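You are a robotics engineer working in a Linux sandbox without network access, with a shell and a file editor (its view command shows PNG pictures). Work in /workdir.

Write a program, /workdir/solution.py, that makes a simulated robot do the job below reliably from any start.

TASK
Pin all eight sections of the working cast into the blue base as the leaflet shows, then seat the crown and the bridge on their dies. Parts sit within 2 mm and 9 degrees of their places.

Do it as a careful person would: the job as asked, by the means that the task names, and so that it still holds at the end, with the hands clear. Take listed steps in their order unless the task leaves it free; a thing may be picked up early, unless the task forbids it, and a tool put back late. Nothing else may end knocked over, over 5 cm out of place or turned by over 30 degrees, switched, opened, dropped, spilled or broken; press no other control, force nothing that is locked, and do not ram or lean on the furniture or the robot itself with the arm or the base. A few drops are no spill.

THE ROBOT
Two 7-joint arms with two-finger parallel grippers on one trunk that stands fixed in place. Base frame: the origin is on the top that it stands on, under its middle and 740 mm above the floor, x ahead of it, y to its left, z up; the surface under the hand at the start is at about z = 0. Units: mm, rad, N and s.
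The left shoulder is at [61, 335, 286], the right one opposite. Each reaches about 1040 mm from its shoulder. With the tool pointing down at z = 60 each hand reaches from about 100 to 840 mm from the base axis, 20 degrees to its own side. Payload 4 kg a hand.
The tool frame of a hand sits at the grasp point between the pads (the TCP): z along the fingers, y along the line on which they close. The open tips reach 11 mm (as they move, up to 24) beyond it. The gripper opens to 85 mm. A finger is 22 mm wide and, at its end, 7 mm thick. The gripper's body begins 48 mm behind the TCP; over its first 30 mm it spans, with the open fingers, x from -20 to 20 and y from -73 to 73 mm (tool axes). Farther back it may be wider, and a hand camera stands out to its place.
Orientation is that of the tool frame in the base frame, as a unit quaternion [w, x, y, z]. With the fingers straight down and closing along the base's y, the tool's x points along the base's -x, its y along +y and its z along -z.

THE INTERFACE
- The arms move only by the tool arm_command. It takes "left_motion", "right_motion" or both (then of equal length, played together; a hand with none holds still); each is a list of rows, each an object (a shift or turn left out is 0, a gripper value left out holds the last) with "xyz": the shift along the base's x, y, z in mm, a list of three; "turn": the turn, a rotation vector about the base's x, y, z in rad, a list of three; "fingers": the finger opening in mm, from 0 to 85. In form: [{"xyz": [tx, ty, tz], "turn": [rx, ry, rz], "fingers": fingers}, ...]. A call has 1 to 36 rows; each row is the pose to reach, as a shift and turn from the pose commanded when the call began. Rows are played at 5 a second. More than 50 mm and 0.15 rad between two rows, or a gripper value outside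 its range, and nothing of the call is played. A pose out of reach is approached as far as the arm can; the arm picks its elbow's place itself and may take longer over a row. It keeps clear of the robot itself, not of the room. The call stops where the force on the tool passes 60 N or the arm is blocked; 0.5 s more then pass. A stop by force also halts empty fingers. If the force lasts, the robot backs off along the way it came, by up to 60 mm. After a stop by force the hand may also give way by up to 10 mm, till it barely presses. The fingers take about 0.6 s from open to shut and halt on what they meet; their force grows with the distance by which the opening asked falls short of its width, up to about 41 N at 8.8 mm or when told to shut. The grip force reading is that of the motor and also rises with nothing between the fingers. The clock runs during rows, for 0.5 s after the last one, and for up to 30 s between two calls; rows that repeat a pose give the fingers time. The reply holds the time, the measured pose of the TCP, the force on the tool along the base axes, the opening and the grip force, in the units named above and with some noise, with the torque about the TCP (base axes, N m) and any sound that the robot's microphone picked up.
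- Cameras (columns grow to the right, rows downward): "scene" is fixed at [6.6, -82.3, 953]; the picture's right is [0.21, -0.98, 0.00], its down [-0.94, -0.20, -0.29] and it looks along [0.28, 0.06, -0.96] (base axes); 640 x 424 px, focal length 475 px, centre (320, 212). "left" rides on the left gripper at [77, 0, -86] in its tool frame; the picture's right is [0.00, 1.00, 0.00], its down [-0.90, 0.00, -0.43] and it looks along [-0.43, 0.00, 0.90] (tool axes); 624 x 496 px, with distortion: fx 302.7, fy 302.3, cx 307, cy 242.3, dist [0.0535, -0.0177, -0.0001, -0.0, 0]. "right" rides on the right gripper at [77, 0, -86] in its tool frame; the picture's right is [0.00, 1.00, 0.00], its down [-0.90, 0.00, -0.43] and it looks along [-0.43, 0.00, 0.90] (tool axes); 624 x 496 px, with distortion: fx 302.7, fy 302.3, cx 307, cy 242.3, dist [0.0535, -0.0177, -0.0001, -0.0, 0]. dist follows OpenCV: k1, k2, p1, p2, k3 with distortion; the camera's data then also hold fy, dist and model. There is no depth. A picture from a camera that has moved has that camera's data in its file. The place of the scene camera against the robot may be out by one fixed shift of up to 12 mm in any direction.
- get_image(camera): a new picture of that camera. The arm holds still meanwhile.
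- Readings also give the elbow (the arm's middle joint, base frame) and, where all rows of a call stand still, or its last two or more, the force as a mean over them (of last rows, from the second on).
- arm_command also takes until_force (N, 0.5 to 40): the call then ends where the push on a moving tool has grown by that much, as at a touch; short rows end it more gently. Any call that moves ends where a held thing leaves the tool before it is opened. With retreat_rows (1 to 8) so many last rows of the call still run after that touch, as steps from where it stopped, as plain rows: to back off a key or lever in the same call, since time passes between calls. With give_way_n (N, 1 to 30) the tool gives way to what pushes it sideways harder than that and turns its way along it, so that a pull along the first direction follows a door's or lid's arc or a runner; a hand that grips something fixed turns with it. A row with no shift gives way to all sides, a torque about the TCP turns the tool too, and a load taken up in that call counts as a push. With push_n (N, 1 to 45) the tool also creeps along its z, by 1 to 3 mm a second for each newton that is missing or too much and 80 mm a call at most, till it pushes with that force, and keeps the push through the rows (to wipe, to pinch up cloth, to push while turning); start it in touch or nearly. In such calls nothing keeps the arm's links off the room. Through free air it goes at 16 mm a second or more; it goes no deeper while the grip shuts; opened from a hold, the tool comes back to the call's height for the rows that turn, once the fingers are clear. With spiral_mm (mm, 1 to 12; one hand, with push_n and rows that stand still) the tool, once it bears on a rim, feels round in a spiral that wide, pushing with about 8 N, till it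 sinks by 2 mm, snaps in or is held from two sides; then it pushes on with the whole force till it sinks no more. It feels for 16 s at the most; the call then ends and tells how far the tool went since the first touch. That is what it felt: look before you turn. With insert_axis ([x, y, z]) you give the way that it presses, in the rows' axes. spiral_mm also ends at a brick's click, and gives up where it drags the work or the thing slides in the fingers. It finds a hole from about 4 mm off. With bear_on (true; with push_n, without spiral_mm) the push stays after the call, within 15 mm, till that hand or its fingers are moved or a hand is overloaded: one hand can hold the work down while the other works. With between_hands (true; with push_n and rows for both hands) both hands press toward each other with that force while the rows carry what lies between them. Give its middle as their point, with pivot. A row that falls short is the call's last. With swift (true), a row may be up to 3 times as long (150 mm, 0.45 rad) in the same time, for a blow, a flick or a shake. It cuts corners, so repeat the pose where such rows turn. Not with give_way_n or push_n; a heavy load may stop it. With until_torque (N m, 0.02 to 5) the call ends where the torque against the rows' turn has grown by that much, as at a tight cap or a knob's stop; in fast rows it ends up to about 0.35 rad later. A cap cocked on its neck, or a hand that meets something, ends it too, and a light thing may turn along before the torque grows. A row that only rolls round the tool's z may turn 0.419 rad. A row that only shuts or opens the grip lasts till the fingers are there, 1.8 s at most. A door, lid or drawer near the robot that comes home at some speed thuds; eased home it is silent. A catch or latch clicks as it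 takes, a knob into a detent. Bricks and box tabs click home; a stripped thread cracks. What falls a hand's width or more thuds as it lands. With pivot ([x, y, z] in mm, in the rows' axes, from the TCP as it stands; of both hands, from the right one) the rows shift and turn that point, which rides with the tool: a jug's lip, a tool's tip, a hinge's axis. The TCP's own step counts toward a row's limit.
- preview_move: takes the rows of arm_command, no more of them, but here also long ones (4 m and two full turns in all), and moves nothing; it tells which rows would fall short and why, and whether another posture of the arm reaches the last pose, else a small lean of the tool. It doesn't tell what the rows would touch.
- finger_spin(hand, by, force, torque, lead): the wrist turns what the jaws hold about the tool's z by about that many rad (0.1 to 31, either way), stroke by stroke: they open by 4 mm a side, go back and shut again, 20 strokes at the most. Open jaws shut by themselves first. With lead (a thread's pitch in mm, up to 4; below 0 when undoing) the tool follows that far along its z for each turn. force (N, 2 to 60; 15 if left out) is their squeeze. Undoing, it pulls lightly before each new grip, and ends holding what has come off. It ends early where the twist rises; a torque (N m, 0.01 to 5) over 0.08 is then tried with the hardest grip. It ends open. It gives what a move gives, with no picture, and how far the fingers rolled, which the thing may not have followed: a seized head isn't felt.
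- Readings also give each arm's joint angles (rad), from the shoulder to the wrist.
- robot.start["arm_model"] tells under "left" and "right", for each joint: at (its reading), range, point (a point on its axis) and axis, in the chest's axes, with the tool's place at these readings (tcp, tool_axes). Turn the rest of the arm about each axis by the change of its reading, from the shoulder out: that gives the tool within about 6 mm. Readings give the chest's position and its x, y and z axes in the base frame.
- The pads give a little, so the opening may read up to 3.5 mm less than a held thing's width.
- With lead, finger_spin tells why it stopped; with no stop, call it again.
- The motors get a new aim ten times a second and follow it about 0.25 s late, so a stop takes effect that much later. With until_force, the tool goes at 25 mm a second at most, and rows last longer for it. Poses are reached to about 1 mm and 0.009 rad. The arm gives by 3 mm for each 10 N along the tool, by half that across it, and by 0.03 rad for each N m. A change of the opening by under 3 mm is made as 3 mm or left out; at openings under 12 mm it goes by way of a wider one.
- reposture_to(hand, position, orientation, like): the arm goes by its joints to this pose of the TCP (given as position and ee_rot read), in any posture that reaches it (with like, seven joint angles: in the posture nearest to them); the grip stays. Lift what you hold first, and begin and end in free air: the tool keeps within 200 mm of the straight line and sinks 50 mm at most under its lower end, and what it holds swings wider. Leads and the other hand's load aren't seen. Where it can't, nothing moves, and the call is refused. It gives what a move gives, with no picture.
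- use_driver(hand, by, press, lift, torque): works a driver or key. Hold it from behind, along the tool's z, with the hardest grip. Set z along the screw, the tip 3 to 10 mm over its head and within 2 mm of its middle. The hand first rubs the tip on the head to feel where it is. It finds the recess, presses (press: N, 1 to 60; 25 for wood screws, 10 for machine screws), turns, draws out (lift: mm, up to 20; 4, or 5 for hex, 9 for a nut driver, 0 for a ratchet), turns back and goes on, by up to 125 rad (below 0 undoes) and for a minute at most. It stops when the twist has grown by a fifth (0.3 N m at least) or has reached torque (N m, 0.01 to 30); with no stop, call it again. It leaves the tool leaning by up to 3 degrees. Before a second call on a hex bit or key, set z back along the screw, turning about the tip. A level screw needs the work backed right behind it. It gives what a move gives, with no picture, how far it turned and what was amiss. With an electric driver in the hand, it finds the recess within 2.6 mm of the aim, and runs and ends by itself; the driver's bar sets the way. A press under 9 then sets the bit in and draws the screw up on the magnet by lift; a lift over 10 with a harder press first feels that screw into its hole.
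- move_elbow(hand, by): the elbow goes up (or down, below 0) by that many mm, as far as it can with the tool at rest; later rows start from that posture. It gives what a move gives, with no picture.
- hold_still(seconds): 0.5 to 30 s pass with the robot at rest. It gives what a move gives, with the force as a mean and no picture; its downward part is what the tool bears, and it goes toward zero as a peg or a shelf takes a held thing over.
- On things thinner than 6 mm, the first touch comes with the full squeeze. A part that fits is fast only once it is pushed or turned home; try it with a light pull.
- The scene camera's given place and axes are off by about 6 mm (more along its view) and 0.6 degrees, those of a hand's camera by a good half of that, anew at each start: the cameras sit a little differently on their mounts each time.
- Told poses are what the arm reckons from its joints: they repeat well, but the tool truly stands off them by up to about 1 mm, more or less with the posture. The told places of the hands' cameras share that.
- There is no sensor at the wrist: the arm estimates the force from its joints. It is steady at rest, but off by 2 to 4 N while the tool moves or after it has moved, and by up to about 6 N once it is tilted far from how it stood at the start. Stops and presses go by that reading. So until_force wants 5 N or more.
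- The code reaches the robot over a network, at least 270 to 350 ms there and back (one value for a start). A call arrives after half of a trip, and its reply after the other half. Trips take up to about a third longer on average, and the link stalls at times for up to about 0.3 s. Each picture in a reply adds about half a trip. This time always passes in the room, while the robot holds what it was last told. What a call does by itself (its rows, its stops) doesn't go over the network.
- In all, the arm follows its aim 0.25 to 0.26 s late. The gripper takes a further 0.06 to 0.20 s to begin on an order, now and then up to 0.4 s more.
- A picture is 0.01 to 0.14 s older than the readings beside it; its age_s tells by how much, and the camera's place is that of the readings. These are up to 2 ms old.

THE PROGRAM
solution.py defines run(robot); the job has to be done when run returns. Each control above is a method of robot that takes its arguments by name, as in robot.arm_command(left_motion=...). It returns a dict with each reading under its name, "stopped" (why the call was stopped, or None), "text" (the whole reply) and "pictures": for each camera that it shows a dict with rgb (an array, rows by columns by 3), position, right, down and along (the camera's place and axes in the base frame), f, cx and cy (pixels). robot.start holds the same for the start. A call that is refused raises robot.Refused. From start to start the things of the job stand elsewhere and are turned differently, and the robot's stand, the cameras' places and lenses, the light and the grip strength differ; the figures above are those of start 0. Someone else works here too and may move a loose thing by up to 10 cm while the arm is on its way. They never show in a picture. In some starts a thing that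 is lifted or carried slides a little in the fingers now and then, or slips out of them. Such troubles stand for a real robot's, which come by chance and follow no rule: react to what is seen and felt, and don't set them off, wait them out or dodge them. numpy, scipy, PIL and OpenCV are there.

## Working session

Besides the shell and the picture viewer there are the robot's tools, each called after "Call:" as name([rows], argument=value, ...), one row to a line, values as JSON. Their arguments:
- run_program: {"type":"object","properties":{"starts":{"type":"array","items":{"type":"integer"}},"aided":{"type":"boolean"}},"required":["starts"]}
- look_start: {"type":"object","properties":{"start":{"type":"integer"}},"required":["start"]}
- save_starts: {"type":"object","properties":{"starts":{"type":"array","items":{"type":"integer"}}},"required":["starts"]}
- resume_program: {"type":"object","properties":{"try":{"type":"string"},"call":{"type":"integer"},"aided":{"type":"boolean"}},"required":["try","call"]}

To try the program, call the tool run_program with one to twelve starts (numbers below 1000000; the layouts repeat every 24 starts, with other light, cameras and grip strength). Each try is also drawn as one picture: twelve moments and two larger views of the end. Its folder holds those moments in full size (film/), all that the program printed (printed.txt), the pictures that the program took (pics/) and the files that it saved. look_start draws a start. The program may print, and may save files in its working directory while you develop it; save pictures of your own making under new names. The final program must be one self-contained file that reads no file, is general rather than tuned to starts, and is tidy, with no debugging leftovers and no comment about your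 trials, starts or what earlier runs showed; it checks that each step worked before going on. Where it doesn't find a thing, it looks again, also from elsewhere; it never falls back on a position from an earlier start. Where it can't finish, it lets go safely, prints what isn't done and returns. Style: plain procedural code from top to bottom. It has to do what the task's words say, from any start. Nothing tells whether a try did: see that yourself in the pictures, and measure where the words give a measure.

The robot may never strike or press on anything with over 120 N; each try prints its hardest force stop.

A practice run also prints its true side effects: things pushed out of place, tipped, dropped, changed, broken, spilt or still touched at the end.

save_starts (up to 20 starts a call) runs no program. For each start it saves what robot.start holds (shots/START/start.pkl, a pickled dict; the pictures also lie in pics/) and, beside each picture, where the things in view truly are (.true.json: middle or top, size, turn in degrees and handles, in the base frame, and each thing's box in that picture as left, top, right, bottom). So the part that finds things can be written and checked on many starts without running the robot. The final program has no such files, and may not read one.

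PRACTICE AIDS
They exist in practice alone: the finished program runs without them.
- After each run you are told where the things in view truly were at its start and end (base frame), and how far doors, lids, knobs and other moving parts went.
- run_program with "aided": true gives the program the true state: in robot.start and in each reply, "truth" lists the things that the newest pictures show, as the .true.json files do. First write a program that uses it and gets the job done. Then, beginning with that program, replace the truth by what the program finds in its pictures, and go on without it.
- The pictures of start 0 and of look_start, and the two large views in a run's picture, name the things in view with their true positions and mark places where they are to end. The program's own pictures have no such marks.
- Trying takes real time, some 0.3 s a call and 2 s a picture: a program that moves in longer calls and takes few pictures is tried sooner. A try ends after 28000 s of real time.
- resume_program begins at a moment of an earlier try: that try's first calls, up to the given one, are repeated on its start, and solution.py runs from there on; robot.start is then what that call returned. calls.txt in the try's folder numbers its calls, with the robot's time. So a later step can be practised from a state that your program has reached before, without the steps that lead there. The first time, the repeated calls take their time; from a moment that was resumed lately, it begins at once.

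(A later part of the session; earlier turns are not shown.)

```bash
cd /workdir && ls && wc -l src/*.py && cat build.py && cat src/a_geometry.py src/b_things.py
```

```text
ba0.py
ba1.py
ba2.py
ba3.py
ba4.pkl
ba4.py
ba5.py
base_fit.pkl
base_rect.pkl
build.py
dev.py
dots0.pkl
e1.py
e2.py
e3.py
e4.py
e5.py
e6.py
e7.py
edge0.py
exp
h0.py
h1.py
hviews.pkl
layouts.pkl
lib0.py
lib1.py
lib2.py
mkresume.py
mksurvey.py
model0.py
mont.py
off.py
old
pics
runs
sheet.py
shots
slots.py
solution.py
src
start0
survey.pkl
t1.py
t10.py
t11.py
t12.py
t13.py
t2.py
t3.py
t4.py
t5.py
t6.py
t7.py
t8.py
t9.py
v
vh.py
vh2.py
vis0.py
  105 src/a_geometry.py
  153 src/b_things.py
  369 src/c_vision.py
  248 src/d_motion.py
  120 src/e_job.py
  183 src/f_job.py
   29 src/z_dev.py
 1207 total
import sys,glob
dev='final' not in sys.argv
s=''.join(open(f).read() for f in sorted(glob.glob('/workdir/src/*.py')) if dev or 'z_dev' not in f)
if not dev: s=''.join(l for l in s.splitlines(True) if not l.strip().startswith(('trace(','trace_move(')))
if dev: open('/workdir/dev.py','w').write(s)
for a in sys.argv[1:]:
    if a.endswith('.py'): s+='\n'+open(a).read()
open('/workdir/solution.py','w').write(s)
"""Pins the eight sections of a working cast into its base, then seats bridge and crown.

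Lengths are in mm and angles in rad. A pose is a 4 x 4 matrix; without a word
on its frame it is given in the robot's base frame.
"""
from types import SimpleNamespace

import cv2
import numpy as np
from scipy.interpolate import CubicSpline
from scipy.optimize import least_squares
from scipy.spatial import ConvexHull, KDTree
from scipy.spatial.transform import Rotation

state = SimpleNamespace()


# ---------------------------------------------------------------- poses

def shift(x=0.0, y=0.0, z=0.0):
    pose = np.eye(4)
    pose[:3, 3] = x, y, z
    return pose


def turn(x=0.0, y=0.0, z=0.0):
    """The pose that turns by the rotation vector (x, y, z)."""
    pose = np.eye(4)
    pose[:3, :3] = cv2.Rodrigues(np.array([x, y, z], float))[0]
    return pose


def nudge(six):
    return shift(*six[:3]) @ turn(*six[3:])


def level(x, y, z, yaw):
    return shift(x, y, z) @ turn(z=yaw)


def inverse(pose):
    return np.linalg.inv(pose)


def moved(pose, points):
    return np.asarray(points, float) @ pose[:3, :3].T + pose[:3, 3]


def rotation_vector(pose):
    return Rotation.from_matrix(pose[:3, :3]).as_rotvec()


def yaw_of(pose):
    return np.arctan2(pose[1, 0], pose[0, 0])


def wrapped(angle):
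    return (angle + np.pi) % (2 * np.pi) - np.pi


def distance(one, other):
    return np.linalg.norm(one[:3, 3] - other[:3, 3])


def angle(one, other):
    return np.linalg.norm(rotation_vector(one @ inverse(other)))


def at_height(pose, z):
    return shift(z=z - pose[2, 3]) @ pose


def between(start, goal, share):
    pose = turn(*share * rotation_vector(goal @ inverse(start))) @ start
    pose[:3, 3] = start[:3, 3] + share * (goal - start)[:3, 3]
    return pose


# ---------------------------------------------------------------- shapes
# A body is a convex solid, given by its corners.

def box(middle, size):
    corners = np.array([(x, y, z) for x in (-1, 1) for y in (-1, 1) for z in (-1, 1)])
    return middle + corners * np.array(size) / 2


def loft(*rings, power=2.0, count=16):
    """The body through level rings (half x, half y, z, y of the middle); a power over 2 squares them."""
    around = np.arange(count) * 2 * np.pi / count
    unit = np.c_[np.cos(around), np.sin(around)]
    unit /= np.linalg.norm(unit, power, axis=1, keepdims=True)
    return np.vstack([np.c_[unit * (a, b) + (0, y), np.full(count, z)] for a, b, z, y in rings])


def skin(bodies, step):
    """Points all over the faces of bodies, about a step apart."""
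    points = []
    for body in bodies:
        for corners in body[ConvexHull(body).simplices]:
            count = 1 + int(np.linalg.norm(corners - np.roll(corners, 1, 0), axis=1).max() / step)
            near, far = np.triu_indices(count + 1)
            points.append(np.c_[near, far - near, count - far] @ corners / count)
    points = np.vstack(points)
    return points[np.unique(np.round(points / step), axis=0, return_index=True)[1]]


# ---------------------------------------------------------------- the things
# The base's frame lies on its top, midway between the red and the green dot, with the
# front teeth toward -y. A holder's frame lies on the table under its middle. A part's
# frame lies level with the underside of the blocks, midway between its pins, with x along
# the arch and the cheek side toward -y. Teeth count from the front, those at -x below zero.

BASE_TOP = 62.0
HOLDER_TOP = 18.0
HOLDERS = 'left holder', 'right holder'
LEAFLET_LEAN = 0.49
BASE_RIM = np.array([(39.85, 37.65), (45.95, 9.05), (31.1, -31.65), (10.15, -46.55),
                     (-10.15, -46.55), (-31.1, -31.65), (-45.95, 9.05), (-39.85, 37.65)], np.float32)
DOTS = np.array([(-19.08, 0, 0), (18.98, 0, 0), (14.32, -13.84, 0)])

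# For each tooth: x and y of its middle, the length of arch that it takes up, half its length
# and thickness, its height, the shares of length and thickness left at its top, and its lean.
TEETH = np.array([(5.05, -35.71, 9.52, 4.59, 2.00, 25.9, 0.96, 0.43, -1.2),
                  (13.00, -32.07, 8.32, 3.61, 2.44, 24.2, 0.96, 0.36, -1.1),
                  (19.27, -26.42, 8.99, 4.15, 3.69, 25.2, 0.34, 0.10, -1.1),
                  (24.14, -19.33, 8.23, 3.73, 4.78, 22.8, 0.61, 0.77, 0.2),
                  (27.47, -11.73, 8.26, 3.68, 4.73, 22.7, 0.74, 0.77, 0.2),
                  (29.95, -2.01, 11.73, 5.48, 5.85, 22.0, 0.84, 0.80, 0.1),
                  (31.04, 9.69, 11.76, 5.50, 5.95, 22.0, 0.81, 0.75, 0.3),
                  (31.68, 21.43, 11.74, 5.41, 6.04, 22.0, 0.83, 0.71, 0.3)])
# Half widths and heights of a block's cross-section, and half the width of a saw cut.
BLOCK = (7.3, 0), (7.3, 9.35), (6.13, 14.1), (4.1, 16.4)
DIE_BLOCK = (7.3, 0), (7.3, 9.1), (5.8, 10.3), (4.35, 12.0)
SAW_CUT = 0.37
CAP_RIM = 15.15
PIN = np.array([(side * x, y, z) for side in (1, -1) for x, y, z in (
    (1.5, -2.2, 0), (1.0, 2.2, 0), (1.0, -1.4, -9.5), (0.65, 1.4, -9.5), (0.5, -0.8, -11), (0.35, 0.8, -11))])


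def arch_curve():
    """The line through the teeth's middles, and how far along it each tooth of one half stands."""
    middles = np.vstack([TEETH[::-1, :2] * (-1, 1), TEETH[:, :2]])
    run = np.r_[0, np.cumsum(np.linalg.norm(np.diff(middles, axis=0), axis=1))]
    run -= run[-1] / 2
    return CubicSpline(run, middles, bc_type='natural'), run[len(TEETH):]


ARCH, TOOTH_RUN = arch_curve()


def on_arch(run):
    return level(*ARCH(run), 0, np.arctan2(*ARCH(run, 1)[::-1]))


def at_tooth(tooth):
    return on_arch(np.sign(tooth) * TOOTH_RUN[abs(tooth) - 1])


def tooth_bodies(tooth, ground_down):
    """A whole tooth, or the stump of a die, in the base's frame."""
    a, b, top, top_a, top_b, lean = TEETH[abs(tooth) - 1, 3:]
    if ground_down:
        rings = [[(0.63 * a, 0.68 * b, 12.0, 0), (0.82 * a, 0.84 * b, 15.85, 0)],
                 [(0.82 * a - 0.8, 0.84 * b - 0.9, 15.85, 0), (0.53 * a, 0.56 * b, 20.3, 0),
                  (0.44 * a, 0.49 * b, 20.8, 0)]]
    else:
        rings = [[(0.81 * a, 0.88 * b, CAP_RIM, 0), (a, b, 7.65 + 0.49 * top, 0),
                  (a * (0.72 + 0.28 * top_a), b * (0.72 + 0.28 * top_b), 2.85 + 0.81 * top, 0.6 * lean),
                  (a * top_a, b * top_b, top, lean)]]
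    return [moved(at_tooth(tooth), loft(*stack, power=3.7)) for stack in rings]


def make_part(name, kind, teeth, pins, holder, slot):
    """One part: its shape, its slot in a holder and its seat in the base.

    pins names the teeth that have a pin under them or, for a cap, a die. reach tells how far
    above its seat a part first meets the base or its dies.
    """
    ends = np.r_[0, np.cumsum(TEETH[:, 2])]
    cuts = [np.sign(tooth) * ends[abs(tooth) - back] for tooth in teeth for back in (0, 1)]
    runs = np.linspace(min(cuts) + SAW_CUT, max(cuts) - SAW_CUT, 2 * (1 + int(np.ptp(cuts) / 9)) + 1)
    profile = [(0, side * y, z) for side in (1, -1) for y, z in (DIE_BLOCK if kind == 'die' else BLOCK)]
    bodies = []
    if kind != 'cap':
        bodies += [np.vstack([moved(on_arch(run), profile) for run in runs[n:n + 3]])
                   for n in range(0, len(runs) - 1, 2)]
    if kind != 'bare':
        bodies += [body for tooth in teeth for body in tooth_bodies(tooth, kind == 'die')]
    seat = between(at_tooth(pins[0]), at_tooth(pins[-1]), 0.5)
    bodies = [moved(inverse(seat), body) for body in bodies]
    return SimpleNamespace(
        name=name, cap=kind == 'cap', teeth=teeth, holder=holder, seat=seat, reach=5.6 if kind == 'cap' else 11.0,
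        slot=shift(slot[0], slot[1] - 0.15, HOLDER_TOP - 5 * (kind == 'cap')),
        middle=inverse(seat) @ on_arch(runs.mean()), bodies=bodies, skin=skin(bodies, 0.8),
        holes=[] if kind == 'cap' else pins,
        pins=[] if kind == 'cap' else [moved(inverse(seat) @ at_tooth(pin), PIN) for pin in pins])


# In the order of the leaflet's steps: large sections, small sections, restorations.
PARTS = [
    make_part('two-molar section', 'teeth', (7, 8), (7, 8), 'right holder', (30, 24)),
    make_part('single molar section', 'teeth', (-7,), (-7,), 'left holder', (52, -24)),
    make_part('three-tooth section', 'teeth', (-5, -4, -3), (-5, -3), 'right holder', (52, -24)),
    make_part('incisor section', 'teeth', (-2, -1, 1, 2, 3), (-2, 3), 'left holder', (0, -24)),
    make_part('blue die', 'die', (4,), (4,), 'left holder', (-30, 24)),
    make_part('toothless section', 'bare', (5,), (5,), 'right holder', (0, -24)),
    make_part('green die', 'die', (6,), (6,), 'left holder', (-52, -24)),
    make_part('red die', 'die', (-6,), (-6,), 'right holder', (-30, 24)),
    make_part('bridge', 'cap', (4, 5, 6), (4, 6), 'right holder', (-52, -24)),
    make_part('crown', 'cap', (-6,), (-6,), 'left holder', (30, 24)),
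]
# The darkest points of the pin holes, as they show from above.
HOLES = {tooth: moved(at_tooth(tooth), (0, -0.15, -0.66)) for part in PARTS for tooth in part.holes}


def holder_body():
    arc = np.radians(np.arange(0, 91, 22.5))
    rings = []
    for inset, z in (2.6, 0), (0, 2.6), (0, HOLDER_TOP - 0.65), (0.65, HOLDER_TOP - 0.02):
        corner = (64.85, 35.9) + (6 - inset) * np.c_[np.cos(arc), np.sin(arc)]
        for signs in (1, 1), (-1, 1), (1, -1), (-1, -1):
            rings.append(np.c_[corner * signs, np.full(len(arc), z)])
    return np.vstack(rings)


HOLDER = holder_body()
SLAB = np.vstack([np.c_[BASE_RIM * size, np.full(8, z)] for size, z in ((0.985, -0.02), (1, -0.7), (1, -16.2))])
STAND = [loft((radius, radius, top, -3.4), (radius, radius, bottom, -3.4), count=32)
         for radius, top, bottom in ((56.3, -16.2, -22), (28, -22, -50), (56, -50, -BASE_TOP))]
SKIN = dict(dict.fromkeys(HOLDERS, skin([HOLDER], 1.8)), base=skin([SLAB] + STAND, 1.8))


# state.place holds the poses of the base, the holders and the leaflet. state.where tells for each
# part whether it is on the base or on its holder; it is None for a part that is held or lies loose.

def parts_on(name):
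    return [part for part in PARTS if state.where[part.name] == name]


def fitting(part, name):
    return part.seat if name == 'base' else part.slot


def home(part, name):
    """The pose of a part that sits in the base or in its holder."""
    return state.place[name] @ fitting(part, name)


def bodies_of(name):
    """The base or a holder with the parts on it, in its own frame."""
    parts = [moved(fitting(part, name), body) for part in parts_on(name) for body in part.bodies]
    return [SLAB if name == 'base' else HOLDER] + parts


def all_bodies(but=None):
    """All that stands on the work place, but for the base or one holder."""
    bodies = [moved(state.place[name], body) for name in SKIN if name != but for body in bodies_of(name)]
    return bodies + [moved(state.place['base'], body) for body in STAND]
```

```bash
cd /workdir && cat src/c_vision.py
```

```text
# ---------------------------------------------------------------- pictures

def look(hand):
    """Takes a picture with the hand's camera."""
    state.reply = state.robot.get_image(camera=hand)
    return make_view(hand, state.reply['pictures'][hand])


def camera_pose(picture):
    pose = shift(*picture['position'])
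    pose[:3, :3] = Rotation.from_matrix(np.transpose([picture[k] for k in ('right', 'down', 'along')])).as_matrix()
    return pose


def make_view(hand, picture):
    """A picture with its camera's pose, which is tied to the tool's so that both share one frame."""
    pose = camera_pose(picture) @ inverse(state.mount[hand])
    pose[:3, 3] = tool(hand)[:3, 3]
    view = SimpleNamespace(
        hand=hand, rgb=picture['rgb'].astype(np.float32), tool=pose, mount=pose @ state.mount[hand],
        camera=pose @ state.mount[hand] @ nudge(state.camera_fix.get(hand, np.zeros(6))), dist=picture['dist'],
        focal=np.array([picture['f'], picture['fy']]), centre=np.array([picture['cx'], picture['cy']]))
    view.shade = shades(view.rgb)
    view.free = np.ones(view.rgb.shape[:2], np.float32)
    for body in finger_shapes(finger_gap(hand)):
        hull = cv2.convexHull(project(view, moved(view.tool, body)).astype(np.int32))
        cv2.fillConvexPoly(view.free, hull, 0)
    view.free = cv2.erode(view.free, np.ones((7, 7) if hand in state.camera_fix else (21, 21)))
    return view


def finger_shapes(gap):
    """Convex bodies, in the tool's frame, that cover the gripper as its camera sees it."""
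    bodies = [box((0, 0, -62), (42, 150, 26))]
    for side in 1, -1:
        tip = box((0, side * (gap / 2 + 3.7), tip_reach(gap) - 19), (22, 7.4, 38))
        link = box((0, side * (gap / 2 + 10), tip_reach(gap) - 24), (15, 10, 34))
        knuckle = box((0, side * (gap / 4 + 32), -45), (38, 52, 40))
        bodies += [tip, np.vstack([link, knuckle])]
    return bodies


def tip_reach(gap):
    """How far the fingertips stand beyond the tool's centre point."""
    return np.sqrt(57.2 ** 2 - (gap / 2 - 5.5) ** 2) - 33.2


def project(view, points, camera=None):
    """The pixels at which points show."""
    seen = moved(inverse(view.camera if camera is None else camera), points)
    flat = seen[..., :2] / np.maximum(seen[..., 2:], 1)
    square = np.minimum((flat ** 2).sum(-1, keepdims=True), 3)
    return flat * (1 + view.dist[0] * square + view.dist[1] * square ** 2) * view.focal + view.centre


def sample(image, pixels):
    pixels = np.asarray(pixels, np.float32)
    flat = pixels.reshape(len(pixels), -1, 2)
    values = cv2.remap(image, flat[..., 0], flat[..., 1], cv2.INTER_LINEAR)
    return values.reshape(pixels.shape[:-1] + image.shape[2:])


def shades(rgb):
    """Maps from 0 to 1 of the shades that matter, judged against the light grey table."""
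    logs = np.log(cv2.GaussianBlur(rgb, (0, 0), 0.7) + 12)
    light = logs.mean(2)
    bright = light > np.percentile(light, 70)
    warm = logs[..., 0] - logs[..., 2]
    warm -= np.median(warm[bright])
    light -= np.median(light[bright])
    spot = cv2.morphologyEx(light, cv2.MORPH_BLACKHAT, np.ones((9, 9)))
    return {'blue': np.clip((-warm - 0.08) / 0.2, 0, 1) * (light > -0.9),
            'yellow': np.clip((warm - 0.2) / 0.4, 0, 1),
            'dark': np.clip((-light - 0.35) / 0.4, 0, 1),
            'spot': np.clip(spot / 0.4, 0, 1)}


# ---------------------------------------------------------------- finding things roughly
# A pattern is a list of layers. A layer names a shade and a height, and holds points
# of the thing's own frame with weights: above zero where the shade should show.

def lattice(half_x, half_y, step=2.0):
    return np.mgrid[-half_x:half_x + 0.1:step, -half_y:half_y + 0.1:step].reshape(2, -1).T


def layer(shade, z, points, inside, weight=1.0):
    return shade, z, points, weight * (inside / max(inside.sum(), 1) - ~inside / (~inside).sum())


def under(points, name, margin, but=None):
    """Which points of the base's or a holder's plan lie within a margin of the parts on it."""
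    covered = np.zeros(len(points), bool)
    for part in parts_on(name):
        if part.name != but:
            covered |= KDTree(moved(fitting(part, name), part.skin)[:, :2]).query(points)[0] < margin
    return covered


def open_marks():
    """The base's dots and those of its holes that are still open."""
    filled = [hole for part in parts_on('base') for hole in part.holes]
    return np.vstack([DOTS] + [place for hole, place in HOLES.items() if hole not in filled])


def base_pattern():
    points = lattice(56, 56)
    points = points[np.hypot(*points.T) < 57]
    depth = np.array([cv2.pointPolygonTest(BASE_RIM, tuple(p), True) for p in points])
    covered, yellow = under(points, 'base', 5), under(points, 'base', 1)
    top = points[(depth > 3) & ~covered]
    spots = (np.abs(top[:, None] - open_marks()[:, :2]) <= 2).all(2).any(1)
    pattern = [layer('blue', BASE_TOP - 5, points[~covered], depth[~covered] > 0),
               layer('spot', BASE_TOP, top, spots, 0.7 * (1 - covered[depth > 0].mean()) ** 2)]
    return pattern + [layer('yellow', BASE_TOP + 10, points, yellow, 3 * yellow.mean())] * bool(yellow.any())


def holder_pattern(name):
    points = lattice(85, 55)
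    top = (np.abs(points) < (71, 42)).all(1)
    covered, yellow = under(points, name, 1), under(points, name, 1, but='bridge')
    pattern = [layer('dark', HOLDER_TOP - 8, points[~covered], top[~covered])]
    return pattern + [layer('yellow', HOLDER_TOP + 10, points[top], yellow[top])] * bool(yellow.any())


def leaflet_pattern():
    """Rows across the leaflet's sloping face, with the spans of its coloured pictures."""
    rows = [('blue', 240, [(-172, -90)]), ('blue', 205, [(-162, -100)]), ('blue', 115, [(-20, 24)]),
            ('blue', 98, [(-20, 18), (92, 170)]), ('blue', 68, [(110, 152)]),
            ('yellow', 72, [(-22, 24), (98, 110), (153, 166)]), ('yellow', 40, [(115, 146)]),
            ('dark', 25, [(-28, 28)])]
    x = np.arange(-200.0, 201, 3)
    return [layer(shade, up * np.cos(LEAFLET_LEAN), np.c_[x, np.full(len(x), up * np.sin(LEAFLET_LEAN))],
                  np.any([(x >= a) & (x <= b) for a, b in spans], 0)) for shade, up, spans in rows]


def match(views, pattern, middle, radius, cell, yaws, avoid=()):
    """Slides and turns a pattern over the table. Gives the best score (1 at most) and pose."""
    pad = int(max(np.hypot(*points.T).max() for _, _, points, _ in pattern) / cell) + 2
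    steps = np.arange(-int(radius / cell) - pad, int(radius / cell) + pad + 1) * cell
    grid = np.stack(np.meshgrid(middle[0] + steps, middle[1] + steps, [0], indexing='ij'), -1)[:, :, 0]
    maps = []
    for shade, z, _, _ in pattern:
        total = count = 0
        for view in views:
            pixels = project(view, grid + (0, 0, z))
            free = sample(view.free, pixels)
            total, count = total + free * (sample(view.shade[shade], pixels) - 0.5), count + free
        maps.append(cv2.GaussianBlur(total / np.maximum(count, 1), (0, 0), 0.8))
    places = grid[pad:-pad, pad:-pad, :2]
    barred = sum(9.0 * (np.linalg.norm(places - pose[:2, 3], axis=2) < 70) for pose in avoid)
    best = -np.inf, None
    for yaw in yaws:
        score = -barred
        for image, (_, _, points, weights) in zip(maps, pattern):
            kernel = np.zeros((2 * pad + 1, 2 * pad + 1), np.float32)
            cells = pad + np.round(points @ turn(z=yaw)[:2, :2].T / cell).astype(int)
            np.add.at(kernel, tuple(cells.T), weights)
            score = score + cv2.matchTemplate(image, kernel, cv2.TM_CCORR)
        at = np.unravel_index(score.argmax(), score.shape)
        if score[at] > best[0]:
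            best = score[at], level(*places[at], 0, yaw)
    return 2 * best[0] / sum(np.abs(weights).sum() for *_, weights in pattern), best[1]


def fan(pose, degrees, step=1.5):
    return yaw_of(pose) + np.radians(np.arange(-degrees, degrees + 0.01, step))


def search(views, pattern, doubt=9, avoid=()):
    """Looks for a pattern all over the table; its first guess of the turn may be doubt degrees out."""
    _, rough = match(views, pattern, (250, 0), 620, 5, np.radians(np.arange(0, 360, 6)), avoid)
    return match(views, pattern, rough[:2, 3], 15, 1.5, fan(rough, doubt))


# ---------------------------------------------------------------- measuring things

def hidden(points, eye, body):
    """Which points lie in a body or behind it."""
    planes = ConvexHull(body).equations
    near, far = planes[:, :3] @ eye + planes[:, 3] - 1e-3, points @ planes[:, :3].T + planes[:, 3] - 1e-3
    crossing = near / (near - far + 1e-12)
    enter = np.where(near > 0, np.where(far < 0, crossing, 2), 0).max(1)
    return enter <= np.where((near < 0) & (far > 0), crossing, 1).min(1)


def outline(view, pose, bodies, hiding=(), step=1.5):
    """Points on the visible outlines of a thing's bodies, and their normals in the picture."""
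    placed = [moved(pose, body) for body in bodies]
    points, normals, owners = [], [], []
    for number, body in enumerate(placed):
        pixels = project(view, body)
        order = cv2.convexHull(pixels.astype(np.float32), returnPoints=False)[:, 0]
        sides = np.roll(pixels[order], -1, 0) - pixels[order]
        lengths = np.linalg.norm(sides, axis=1) + 1e-9
        ends = np.cumsum(lengths)
        run = np.arange(step / 2, ends[-1], max(step, ends[-1] / 250))
        side = np.searchsorted(ends, run)
        rest = ((ends[side] - run) / lengths[side])[:, None]
        points.append(body[order[side]] * rest + body[np.roll(order, -1)[side]] * (1 - rest))
        normals.append((sides[:, ::-1] * (1, -1) / lengths[:, None])[side])
        owners += [number] * len(run)
    points, normals, owners = np.vstack(points), np.vstack(normals), np.array(owners)
    pixels = project(view, points)
    shown = sample(view.free, pixels) > 0.99
    for number, body in enumerate(placed + list(hiding)):
        corners = project(view, body)
        near = shown & (owners != number) & ((pixels > corners.min(0) - 1) & (pixels < corners.max(0) + 1)).all(1)
        if near.any():
            shown[near] = ~hidden(points[near], view.camera[:3, 3], body)
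    return moved(inverse(pose), points[shown]), normals[shown]


def edges(view, pixels, normals, reach):
    """Where along each normal the colour changes most steeply, and how clear that edge is, from 0 to 1."""
    steps = np.arange(-reach - 1.5, reach + 1.51, 0.25)
    profile = sample(view.rgb, pixels[:, None] + normals[:, None] * steps[:, None])
    change, steps = np.linalg.norm(profile[:, :-6] - profile[:, 6:], axis=2), steps[3:-3]
    peak = (change * np.exp(-0.35 * (steps / reach) ** 2)).argmax(1)
    height = change[np.arange(len(peak)), peak]
    weight = np.maximum(change - 0.6 * height[:, None], 0) * (np.abs(steps - steps[peak, None]) <= 1.5)
    clear = np.clip(height / (7 + 0.08 * profile.mean((1, 2))) - 1, 0, 1)
    return (weight * steps).sum(1) / (weight.sum(1) + 1e-9), clear


def fit_outline(views, pose, doubt, bodies, hiding=(), reaches=(4, 2, 1.5)):
    """Moves a thing till its outlines lie on the edges in the pictures.

    doubt tells how far its pose may be out along and about its own axes. Gives the
    new pose and the share of the outlines that then lies on an edge.
    """
    change, doubt = np.zeros(6), np.array(doubt, float)
    for reach in reaches:
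        now, traced = pose @ nudge(change * doubt), []
        for view in views:
            points, normals = outline(view, now, bodies, hiding)
            if len(points) >= 8:
                pixels = project(view, moved(now, points))
                offsets, clear = edges(view, pixels, normals, reach)
                traced.append((view, points, normals, pixels + normals * offsets[:, None], clear))
        if not traced:
            return pose, 0.0
        weights = np.concatenate([clear for *_, clear in traced])

        def misses(change):
            trial = pose @ nudge(change * doubt)
            return np.concatenate([((project(view, moved(trial, points)) - found) * normals).sum(1)
                                   for view, points, normals, found, _ in traced])

        def residuals(change):
            miss = misses(change)
            return np.r_[weights * miss / np.hypot(1, miss / (0.3 * reach)), change]

        change = least_squares(residuals, change, max_nfev=12).x
    return pose @ nudge(change * doubt), np.mean((np.abs(misses(change)) < 0.7) * weights)


def base_marks(view, base):
    """The dots and open holes that show whole: their places on the base and their pixels."""
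    patch = np.stack(np.meshgrid(*[np.arange(-6, 6.1, 0.25)] * 2, [0]), -1)[:, :, 0]
    cool = view.rgb[..., 1:].mean(2)
    places, pixels = [], []
    for mark in open_marks():
        grid = project(view, moved(base, patch + mark))
        values = sample(cool, grid)
        ink = np.clip((0.7 - values / max(np.percentile(values, 70), 1)) / 0.35, 0, 1)
        labels = cv2.connectedComponents((ink > 0).astype(np.uint8))[1]
        blob = (labels == labels[24, 24]) & (ink > 0)
        ring = (cv2.dilate(blob.astype(np.uint8), np.ones((7, 7))) > 0) & ~blob
        colours = sample(view.rgb, grid)[ring]
        if (8 < blob.sum() / 16 < 30 and sample(view.free, grid)[ring].min() > 0.99
                and np.mean(colours[:, 2] < 0.85 * colours[:, 0]) < 0.03):
            places.append(mark)
            pixels.append(np.average(grid[blob], 0, ink[blob]))
    return np.reshape(places, (-1, 3)), np.reshape(pixels, (-1, 2))


def fit_marks(view, base):
    """Sharpens the base's pose by its dots and holes."""
    places, pixels = base_marks(view, base)
    doubt = np.array([0.08, 0.08, 0.05, 1e-4, 1e-4, 0.001])

    def residuals(change):
        return np.r_[(project(view, moved(base @ nudge(change * doubt), places)) - pixels).ravel() / 0.2, change]

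    return base @ nudge(least_squares(residuals, np.zeros(6), loss='soft_l1').x * doubt)


def locate(view, name, hiding=()):
    """Measures where the base or a holder stands, even if it was moved. Tells whether it showed."""
    last = state.place[name]
    pattern = base_pattern() if name == 'base' else holder_pattern(name)
    others = [state.place[other] for other in HOLDERS if other != name]
    _, rough = match([view], pattern, last[:2, 3], 130, 4, fan(last, 45, 5), others)
    _, rough = match([view], pattern, rough[:2, 3], 9, 1, fan(rough, 6))
    doubt = (2, 2, 0.5, 1e-4, 1e-4, 0.02)
    fits = [fit_outline([view], pose, doubt, bodies_of(name), all_bodies(but=name) + list(hiding), (5, 2.5, 1.5))
            for pose in (last, at_height(rough, last[2, 3]))]
    pose, share = fits[fits[1][1] > fits[0][1] + 0.05]
    trace('locate', name, (inverse(last) @ pose)[:3, 3], round(np.degrees(yaw_of(pose) - yaw_of(last)), 2), round(fits[0][1], 2), round(fits[1][1], 2))
    if share > 0.45:
        state.place[name] = fit_marks(view, pose) if name == 'base' else pose
    return share > 0.45


def contrast(view, poses, bodies, hiding=()):
    """For poses that are turned alike: how well a thing's outlines there part different colours."""
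    points, normals = outline(view, poses[len(poses) // 2], bodies, hiding)
    if len(points) < 8:
        return np.zeros(len(poses))
    pixels = project(view, np.array([moved(pose, points) for pose in poses]))
    step = np.log((sample(view.rgb, pixels - 1.3 * normals) + 12) / (sample(view.rgb, pixels + 1.3 * normals) + 12))
    light = step.mean(2)
    strength = np.linalg.norm(step - light[..., None], axis=2) / 0.25 + np.abs(light) / 1.5
    return (strength / (strength + 1)).mean(1)


def fit_held(view, part, held, depth_doubt):
    """The pose of a part between the fingers, in the tool's frame, from where it was thought to be.

    One picture hardly shows how deep the part sits, so that is only let vary by depth_doubt.
    """
    pads = shift(z=tip_reach(finger_gap(view.hand)) - 5)
    bodies = [moved(inverse(pads) @ held, body) for body in part.bodies + part.pins]
    slides = np.arange(-8, 8.1, 0.4)
    best = -np.inf, None
    for lean in np.radians(np.arange(-24, 25, 3)):
        poses = [view.tool @ pads @ shift(x=slide) @ turn(y=lean) for slide in slides]
        scores = contrast(view, poses, bodies) - 0.05 * np.tanh(np.hypot(slides / 2.5, lean / 0.12)) - 0.4 * lean ** 2
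        if scores.max() > best[0]:
            best = scores.max(), poses[scores.argmax()]
    pose, share = fit_outline([view], best[1], (1, 0.2, depth_doubt, 0.002, 0.02, 0.01), bodies, reaches=(2.5, 1.5))
    seen = inverse(view.tool) @ pose @ inverse(pads) @ held
    trace('held', (seen - held)[:3, 3], np.degrees(rotation_vector(seen @ inverse(held))), round(best[0], 2), round(share, 2))
    return seen


def sitting(view, part, name):
    """The shares of a part's outlines that fit if it is home, and if it stands proud of its home."""
    shares = [fit_outline([view], shift(z=z) @ home(part, name), (0.2, 0.2, 0.4, 0.005, 0.005, 0.02),
                          part.bodies, all_bodies(), (2, 1.5))[1] for z in (0, 3, 5, 7, 9)]
    trace('sitting', part.name, np.array(shares))
    return shares[0], max(shares[1:])


def fit_camera(views):
    """Finds how the camera sits on its mount, and the base's pose, from views of the base.

    Gives both and the typical miss in pixels, or None if too few marks showed.
    """
    base, marked = state.place['base'], []
    for view in views:
        _, seen = match([view], base_pattern(), base[:2, 3], 18, 1, fan(base, 3, 1))
        places, pixels = base_marks(view, seen @ shift(z=BASE_TOP))
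        if len(places) >= 3:
            marked.append((view, places, pixels))
    if len(marked) < 3:
        return None
    doubt = np.r_[[5] * 3, [0.01] * 3, 10, 10, 0.2, 1e-4, 1e-4, 0.05, ([0.2] * 3 + [0.001] * 3) * len(marked)]

    def misses(change):
        fix, offset, *jitters = (change * doubt).reshape(-1, 6)
        return np.vstack([project(view, moved(base @ nudge(offset), places), view.mount @ nudge(fix + jitter))
                          - pixels for (view, places, pixels), jitter in zip(marked, jitters)]).ravel()

    change = least_squares(lambda c: np.r_[misses(c) / 0.15, c], np.zeros(len(doubt)), loss='soft_l1').x
    fix, offset = (change * doubt)[:12].reshape(2, 6)
    return fix, base @ nudge(offset), np.median(np.abs(misses(change)))
```

```bash
cd /workdir && cat src/d_motion.py src/e_job.py
```

```text
# ---------------------------------------------------------------- the arms

HANDS = 'left', 'right'
SIDE = {'left': 1, 'right': -1}
DOWN = np.diag([-1.0, 1, -1, 1])
CARRY = 136  # at this height a hand and its load clear the cast
HIGH = 380  # above everything on the table

# Balls (x, y, z, radius) in the tool's frame: those that cover the hand behind its fingertips,
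# and the fuller ones that the robot keeps clear of itself.
HAND_BALLS = np.array([(0, 24, -25, 17), (0, -24, -25, 17), (0, 38, -62, 26), (0, -38, -62, 26),
                       (0, 0, -100, 42), (-45, 0, -105, 26), (82, 0, -98, 24), (62, 0, -160, 36),
                       (0, 0, -160, 46), (0, 0, -230, 50), (0, 0, -310, 60)], float)
GUARD_BALLS = np.array([(0, 32, -36, 47), (0, -32, -36, 47), (0, 0, -91, 44), (-46, 0, -109, 21), (87, 0, -95, 16),
                        (52, 0, -156, 47), (0, 0, -154, 47), (0, 0, -231, 36), (0, 0, -328, 41)], float)


def robot_rods(hand):
    """Rods (one end, other end, radius) for the camera mast, the arms' columns and the other, parked arm."""
    other = -330 * SIDE[hand]
    rods = [((-3, 0, 39), (-181, 0, 948), 23), ((60, other, 286), (105, 1.2 * other, 700), 63)]
    for y in 330, -330:
        rods += [((60, y, 0), (60, y, 150), 41), ((60, y, 190), (60, y, 286), 64)]
    return rods


def tool(hand):
    """The measured pose of a hand."""
    pose = shift(*state.reply[hand + '_position'])
    pose[:3, :3] = Rotation.from_quat(np.roll(state.reply[hand + '_ee_rot'], -1)).as_matrix()
    return pose


def finger_gap(hand):
    return state.reply[hand + '_finger_gap']


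def forward(hand, joints):
    """The tool's pose at these joint angles, with a point on each joint's axis and its direction."""
    model, chain = state.model[hand], shift(*state.chest)
    points, axes = [], []
    for angle, rest, point, axis in zip(joints, model['at'], np.array(model['point']), np.array(model['axis'])):
        points.append(moved(chain, point))
        axes.append(chain[:3, :3] @ axis)
        chain = chain @ shift(*point) @ turn(*axis * (angle - rest)) @ shift(*-point)
    end = shift(*model['tcp'])
    end[:3, :3] = np.transpose(model['tool_axes'])
    return chain @ end, np.array(points), np.array(axes)


def solve_arm(hand, goal):
    """Joint angles that reach a pose with the elbow straight up, or None."""
    upper, fore = 421.0, 314.5
    wrist = moved(goal, (0, 0, -309.5)) - (60, 330 * SIDE[hand], 286)
    span = np.linalg.norm(wrist)
    bend = (span ** 2 - upper ** 2 - fore ** 2) / (2 * upper * fore)
    if abs(bend) > 0.99:
        return None
    elbow = np.arccos(bend)
    shoulder = np.arccos(wrist[2] / span) - np.arctan2(fore * np.sin(elbow), upper + fore * bend)
    joints = np.array([-SIDE[hand] * np.arctan2(wrist[1], wrist[0]), shoulder, 0, elbow, 0,
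                       np.pi - shoulder - elbow, 0])
    pose, _, axes = forward(hand, joints)
    joints[6] = yaw_of(inverse(pose) @ goal) * np.sign(axes[6] @ pose[:3, 2])
    for _ in range(30):
        pose, points, axes = forward(hand, joints)
        miss = np.r_[(goal - pose)[:3, 3] / 300, rotation_vector(goal @ inverse(pose))]
        if np.linalg.norm(miss) < 1e-3:
            return wrapped(joints)
        slopes = np.vstack([np.cross(axes, pose[:3, 3] - points).T / 300, axes.T]) * (1, 1, 0, 1, 1, 1, 1)
        step = slopes.T @ np.linalg.solve(slopes @ slopes.T + 1e-4 * np.eye(6), miss)
        joints = joints + step * min(1, 0.5 / np.abs(step).max())
    return None


def map_obstacles(without=None):
    """Gathers points on all that stands on the work place, for the tests of clearance."""
    points = [moved(state.place[name], SKIN[name]) for name in SKIN]
    points += [moved(home(part, name), part.skin) for name in SKIN for part in parts_on(name) if part is not without]
    state.obstacles = KDTree(np.vstack(points))


def clearance(hand, pose):
    """How far the hand, behind its fingertips, stays from the things and from the robot itself."""
    balls = moved(pose, HAND_BALLS[:, :3])
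    on_leaflet = moved(inverse(state.place['leaflet']), balls)
    off_leaflet = np.max([on_leaflet @ (0, -np.cos(LEAFLET_LEAN), np.sin(LEAFLET_LEAN)),
                          np.abs(on_leaflet[:, 0]) - 210, balls[:, 2] - 255], 0) - 15
    off_things = state.obstacles.query(balls, distance_upper_bound=80)[0]
    room = np.min([balls[:, 2] - 2, off_leaflet, off_things - 2] - HAND_BALLS[:, 3])
    balls = moved(pose, GUARD_BALLS[:, :3])
    for one, other, radius in robot_rods(hand):
        rod = np.subtract(other, one)
        nearest = one + np.clip((balls - one) @ rod / (rod @ rod), 0, 1)[:, None] * rod
        room = min(room, np.min(np.linalg.norm(balls - nearest, axis=1) - radius - GUARD_BALLS[:, 3]))
    return room


def strain(hand, path):
    """How near a path comes to obstacles and joint limits: 0 is easy, infinity impossible."""
    worst, before = 0.0, None
    limits = np.array(state.model[hand]['range'])
    for pose in path:
        room = clearance(hand, pose)
        joints = solve_arm(hand, pose) if room > 0 else None
        if joints is None or (before is not None and np.abs(joints - before).max() > 2):
            return np.inf
        spare = np.minimum(joints - limits[:, 0], limits[:, 1] - joints)
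        if spare.min() < 0.015:
            return np.inf
        tight = [1 - room / 12, 1 - spare[6] / 0.7, 1 - spare.min() / 0.06, 1 - joints[3] / 0.6]
        worst, before = max(worst, np.maximum(tight, 0).sum()), joints
    return worst


def heading(pose):
    """The turn of the line on which the fingers close."""
    return np.arctan2(pose[1, 1], pose[0, 1])


def route(hand, start, goal):
    """The easiest way up, across and down from one pose to another: its strain and its poses."""
    best = np.inf, None
    short = wrapped(heading(goal) - heading(start))
    for z in CARRY, 200, 260:
        for swing in short, short - 2 * np.pi * np.sign(short):
            first = at_height(start, max(z, min(start[2, 3], goal[2, 3])))
            last = at_height(goal, first[2, 3])
            last[:3, :3] = turn(z=-swing)[:3, :3] @ last[:3, :3]
            path = [start]
            for share in np.linspace(0, 1, 3 + int(abs(swing) / 0.8 + distance(first, last) / 120)):
                path.append(between(first, last, share))
                path[-1][:3, :3] = turn(z=share * swing)[:3, :3] @ path[-1][:3, :3]
            cost = strain(hand, path + [goal]) + (z - CARRY) / 200
            if cost < best[0]:
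                best = cost, path[1:] + [goal]
            if best[0] < 0.3:
                return best
    return best


def as_row(start, pose, gap=None):
    row = {'xyz': (pose - start)[:3, 3].tolist(), 'turn': rotation_vector(pose @ inverse(start)).tolist()}
    return row if gap is None else dict(row, fingers=float(gap))


def send(hand, poses, gap=None, **options):
    """Plays poses as one call. Gives why the call stopped early, or None."""
    rows = [as_row(state.aim[hand], pose, gap) for pose in poses]
    state.reply = state.robot.arm_command(**{hand + '_motion': rows}, **options)
    state.aim[hand] = poses[-1]
    trace_move(hand, poses[-1])
    return state.reply['stopped']


def steps_to(start, goal, step):
    count = max(distance(start, goal) / step, angle(start, goal) / 0.14)
    return [between(start, goal, share) for share in np.linspace(0, 1, 2 + int(count))[1:]]


def move(hand, path, step=40):
    """Moves through free air along a list of poses. Tells whether the hand got there."""
    poses = [state.aim[hand]]
    for pose in path:
        if not np.allclose(pose, poses[-1], atol=0.005):
            poses += steps_to(poses[-1], pose, step)
    poses = poses[1:] + [path[-1]]
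    stopped = None
    while poses and not stopped:
        stopped, poses = send(hand, poses[:21]), poses[21:]
    miss = distance(tool(hand), path[-1])
    # Small misses are the joints' play and average out; large ones mean that the aim has changed.
    state.aim[hand] = tool(hand) if stopped or miss > 1.5 else between(path[-1], tool(hand), 0.3)
    return not stopped and miss < 6 and angle(tool(hand), path[-1]) < 0.04


def lower(hand, goal, force=7, step=2.0):
    """Goes down to a pose but stops at a touch. Gives the height that is left."""
    poses = steps_to(state.aim[hand], goal, max(step, distance(state.aim[hand], goal) / 34))
    if send(hand, poses, until_force=force):
        state.aim[hand] = at_height(goal, tool(hand)[2, 3])
    return tool(hand)[2, 3] - goal[2, 3]


def fingers(hand, gap):
    if abs(gap - state.asked[hand]) > 0.1:
        state.asked[hand] = gap
        send(hand, [state.aim[hand]], gap)


def holding(hand):
    return finger_gap(hand) > state.asked[hand] + 1.3


def in_reach(hand, path, gap=None):
    """Asks the robot whether it can follow a path from where the hand is."""
    rows = [as_row(state.aim[hand], pose, gap) for pose in path]
    text = state.robot.preview_move(**{hand + '_motion': rows})['text']
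    trace('preview', text[:200] if 'fall short' in text else 'ok')
    return 'fall short' not in text


def aloft(hand, pose):
    """An upright pose above everything, as nearly over a given one as the arm reaches."""
    shoulder = np.array([60, 330 * SIDE[hand]])
    out = pose[:2, 3] - shoulder
    place = shoulder + out * np.clip(np.linalg.norm(out), 220, 520) / np.linalg.norm(out)
    return level(*place, max(HIGH, pose[2, 3]), heading(pose) - np.pi / 2) @ DOWN


def swing_to(hand, goal):
    """Lifts the hand above everything, takes it across by its joints and lets it down to a pose."""
    if tool(hand)[2, 3] < HIGH - 30:
        here = state.aim[hand]
        move(hand, [at_height(here, max(CARRY, here[2, 3])), aloft(hand, here)])
    over = aloft(hand, goal)
    joints = solve_arm(hand, over)
    if joints is None or tool(hand)[2, 3] < HIGH - 45:
        return False
    try:
        state.reply = state.robot.reposture_to(
            hand=hand, position=over[:3, 3].tolist(), like=joints.tolist(),
            orientation=np.roll(Rotation.from_matrix(over[:3, :3]).as_quat(), 1).tolist())
    except state.robot.Refused as why:
        trace('refused', hand, over[:3, 3], why)
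        return False
    arrived = not state.reply['stopped'] and distance(tool(hand), over) < 6
    state.aim[hand] = over if arrived else tool(hand)
    trace_move(hand, over)
    path = [at_height(goal, max(CARRY, goal[2, 3])), goal]
    return arrived and (np.allclose(goal, over) or (in_reach(hand, path) and move(hand, path)))


def park(hand):
    if SIDE[hand] * tool(hand)[1, 3] < 600:
        swing_to(hand, shift(280, 660 * SIDE[hand], HIGH) @ DOWN)


def travel(hand, goal, onward=(), gap=None):
    """Takes a hand to a pose from which it can follow an onward path, with the other hand out of the way."""
    park('left' if hand == 'right' else 'right')
    if state.aim[hand][2, 3] < HIGH - 30 or distance(state.aim[hand], aloft(hand, goal)) < 100:
        path = route(hand, state.aim[hand], goal)[1]
        if path and in_reach(hand, path + list(onward), gap) and move(hand, path):
            return True
    return swing_to(hand, goal) and (not onward or in_reach(hand, onward, gap))


# ---------------------------------------------------------------- the survey

def survey():
    """Finds the base, the leaflet and both holders from high up. Tells whether it did."""
    views = []
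    order = HANDS if tool('left')[1, 3] + tool('right')[1, 3] < 0 else HANDS[::-1]
    for x, y in (250, 170), (300, 330), (220, 150):
        for hand in order:
            over = shift(x, y * SIDE[hand], 420)
            if swing_to(hand, over @ DOWN):
                for lean in 0, 0.35:
                    move(hand, [over @ turn(y=lean) @ DOWN])
                    views.append(look(hand))
        if not views:
            continue
        found = {'base': search(views, base_pattern(), doubt=180), 'leaflet': search(views, leaflet_pattern())}
        holders = {name: search(views, holder_pattern(name)) for name in HOLDERS}
        surer, other = sorted(holders, key=lambda name: -holders[name][0])
        found[surer] = holders[surer]
        found[other] = search(views, holder_pattern(other), avoid=[holders[surer][1]])
        trace('survey', {k: (round(float(s), 2), p[:2, 3].round(), round(np.degrees(yaw_of(p)))) for k, (s, p) in found.items()})
        if min(score for score, _ in found.values()) > 0.4:
            state.place = {name: pose for name, (_, pose) in found.items()}
            state.place['base'] = at_height(state.place['base'], BASE_TOP)
            return True
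    return False


def calibrate(hand):
    """Views the base from all round to learn how the hand's camera sits. Tells whether it worked."""
    for z in CARRY, 180, 230:
        if hand in state.camera_fix:
            break
        poses = [at_height(state.place['base'], z) @ turn(z=yaw) @ DOWN for yaw in np.radians(np.arange(0, 360, 30))]
        poses = sorted((pose for pose in poses if strain(hand, [pose]) < 0.7), key=lambda p: solve_arm(hand, p)[6])
        if len(poses) < 4:
            continue
        poses = [poses[n] for n in np.linspace(0, len(poses) - 1, 4).round().astype(int)]
        fingers(hand, 85)
        views = [look(hand) for pose in [shift(z=110) @ poses[0]] + poses if travel(hand, pose)]
        result = fit_camera(views)
        trace('calibration', hand, result and (result[0], result[1][:3, 3], np.degrees(yaw_of(result[1])), result[2]))
        if result and result[2] < 0.25:
            state.camera_fix[hand], state.place['base'] = result[:2]
    return hand in state.camera_fix


# ---------------------------------------------------------------- choosing a grip

PLAY = 8  # the fingers open by this much more than a part's width
ASIDES = np.arange(-9, 9.1, 0.75)


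def finger_depths(frame, middle, width):
    """How far along a frame's z open fingers can go before they touch, for each shift along its x."""
    near = state.obstacles.data[state.obstacles.query_ball_point(frame[:3, 3], 60)]
    table = np.c_[frame[:2, 3] + lattice(45, 45, 1.5), np.full(61 ** 2, 0.5)]
    x, y, z = moved(inverse(frame), np.vstack([near, table])).T
    out = np.abs(y - middle) - width / 2
    z = np.where(out > -0.3, z + np.maximum(out - PLAY / 2 - 8, 0) / 0.5, np.inf)
    return np.array([z[np.abs(x - aside) < 11.6].min(initial=np.inf) for aside in ASIDES])


def pinch(points, aside, depth):
    """Where the pads meet a part's points: the middle, the width, and the size of the lesser patch of contact."""
    points = points[(np.abs(points[:, 0] - aside) < 11) & (points[:, 2] < depth)]
    if len(points) < 20:
        return 0, 0, 0
    low, high = points[:, 1].min(), points[:, 1].max()
    patches = [points[np.abs(points[:, 1] - side) < 0.35] for side in (low, high)]
    return (low + high) / 2, high - low, min(np.linalg.norm(patch.std(0)) for patch in patches)


def best_grip(part, frame, source, target):
    """The best place for the pads when the tool is turned like a frame of the part, or None.

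    Where neighbours stop the fingers, the part is let go above its target and drops home.
    """
    points = moved(inverse(frame), part.skin)
    middle, width, _ = pinch(points, 0, np.inf)
    deepest = np.minimum(finger_depths(source @ frame, middle, width) - 2, points[:, 2].max() + 1)
    best = None
    for drop in np.linspace(0, part.reach - 2.6, 4):
        depths = finger_depths(shift(z=drop) @ target @ frame, middle, width) - (0 if drop else 1.5)
        for aside, depth in zip(ASIDES, np.minimum(deepest, depths)):
            y, span, patch = pinch(points, aside, depth)
            if patch > 1.4 and abs(span - width) < 0.5:
                cost = 4 / patch + 0.7 * drop / part.reach + 0.015 * abs(aside)
                if best is None or cost < best.cost:
                    best = SimpleNamespace(cost=cost, width=span, drop=drop,
                                           grip=frame @ shift(aside, y, depth - tip_reach(span)))
    return best


def plans(part, source, target):
    """Ways to carry a part from one pose to another, easiest first."""
    map_obstacles(without=part)
    grips = []
    for across in 0, 1:
        for tilt in np.radians(np.arange(-64, 65, 8)):
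            frame = part.middle @ turn(z=across * np.pi / 2) @ turn(y=tilt) @ DOWN
            leans = np.arccos([-(pose @ frame)[2, 2].clip(-1, 1) for pose in (source, target)])
            grip = best_grip(part, frame, source, target) if leans.max() < 1.25 else None
            if grip:
                grip.cost += 2 * np.linalg.norm(leans) + across
                grips.append(grip)
    found = []
    for grip in sorted(grips, key=lambda grip: grip.cost):
        if len(found) >= 4 and grip.cost > min(plan.cost for plan in found):
            break
        for hand in HANDS:
            for pose in grip.grip, grip.grip @ turn(z=np.pi):
                if np.isfinite(strain(hand, [source @ pose]) + strain(hand, [target @ pose])):
                    cost, path = route(hand, source @ pose, shift(z=grip.drop) @ target @ pose)
                    if path:
                        found.append(SimpleNamespace(cost=grip.cost + cost + 0.6 * (hand != state.busy), hand=hand,
                                                     grip=pose, width=grip.width, drop=grip.drop, path=path))
    return sorted(found, key=lambda plan: plan.cost)
```

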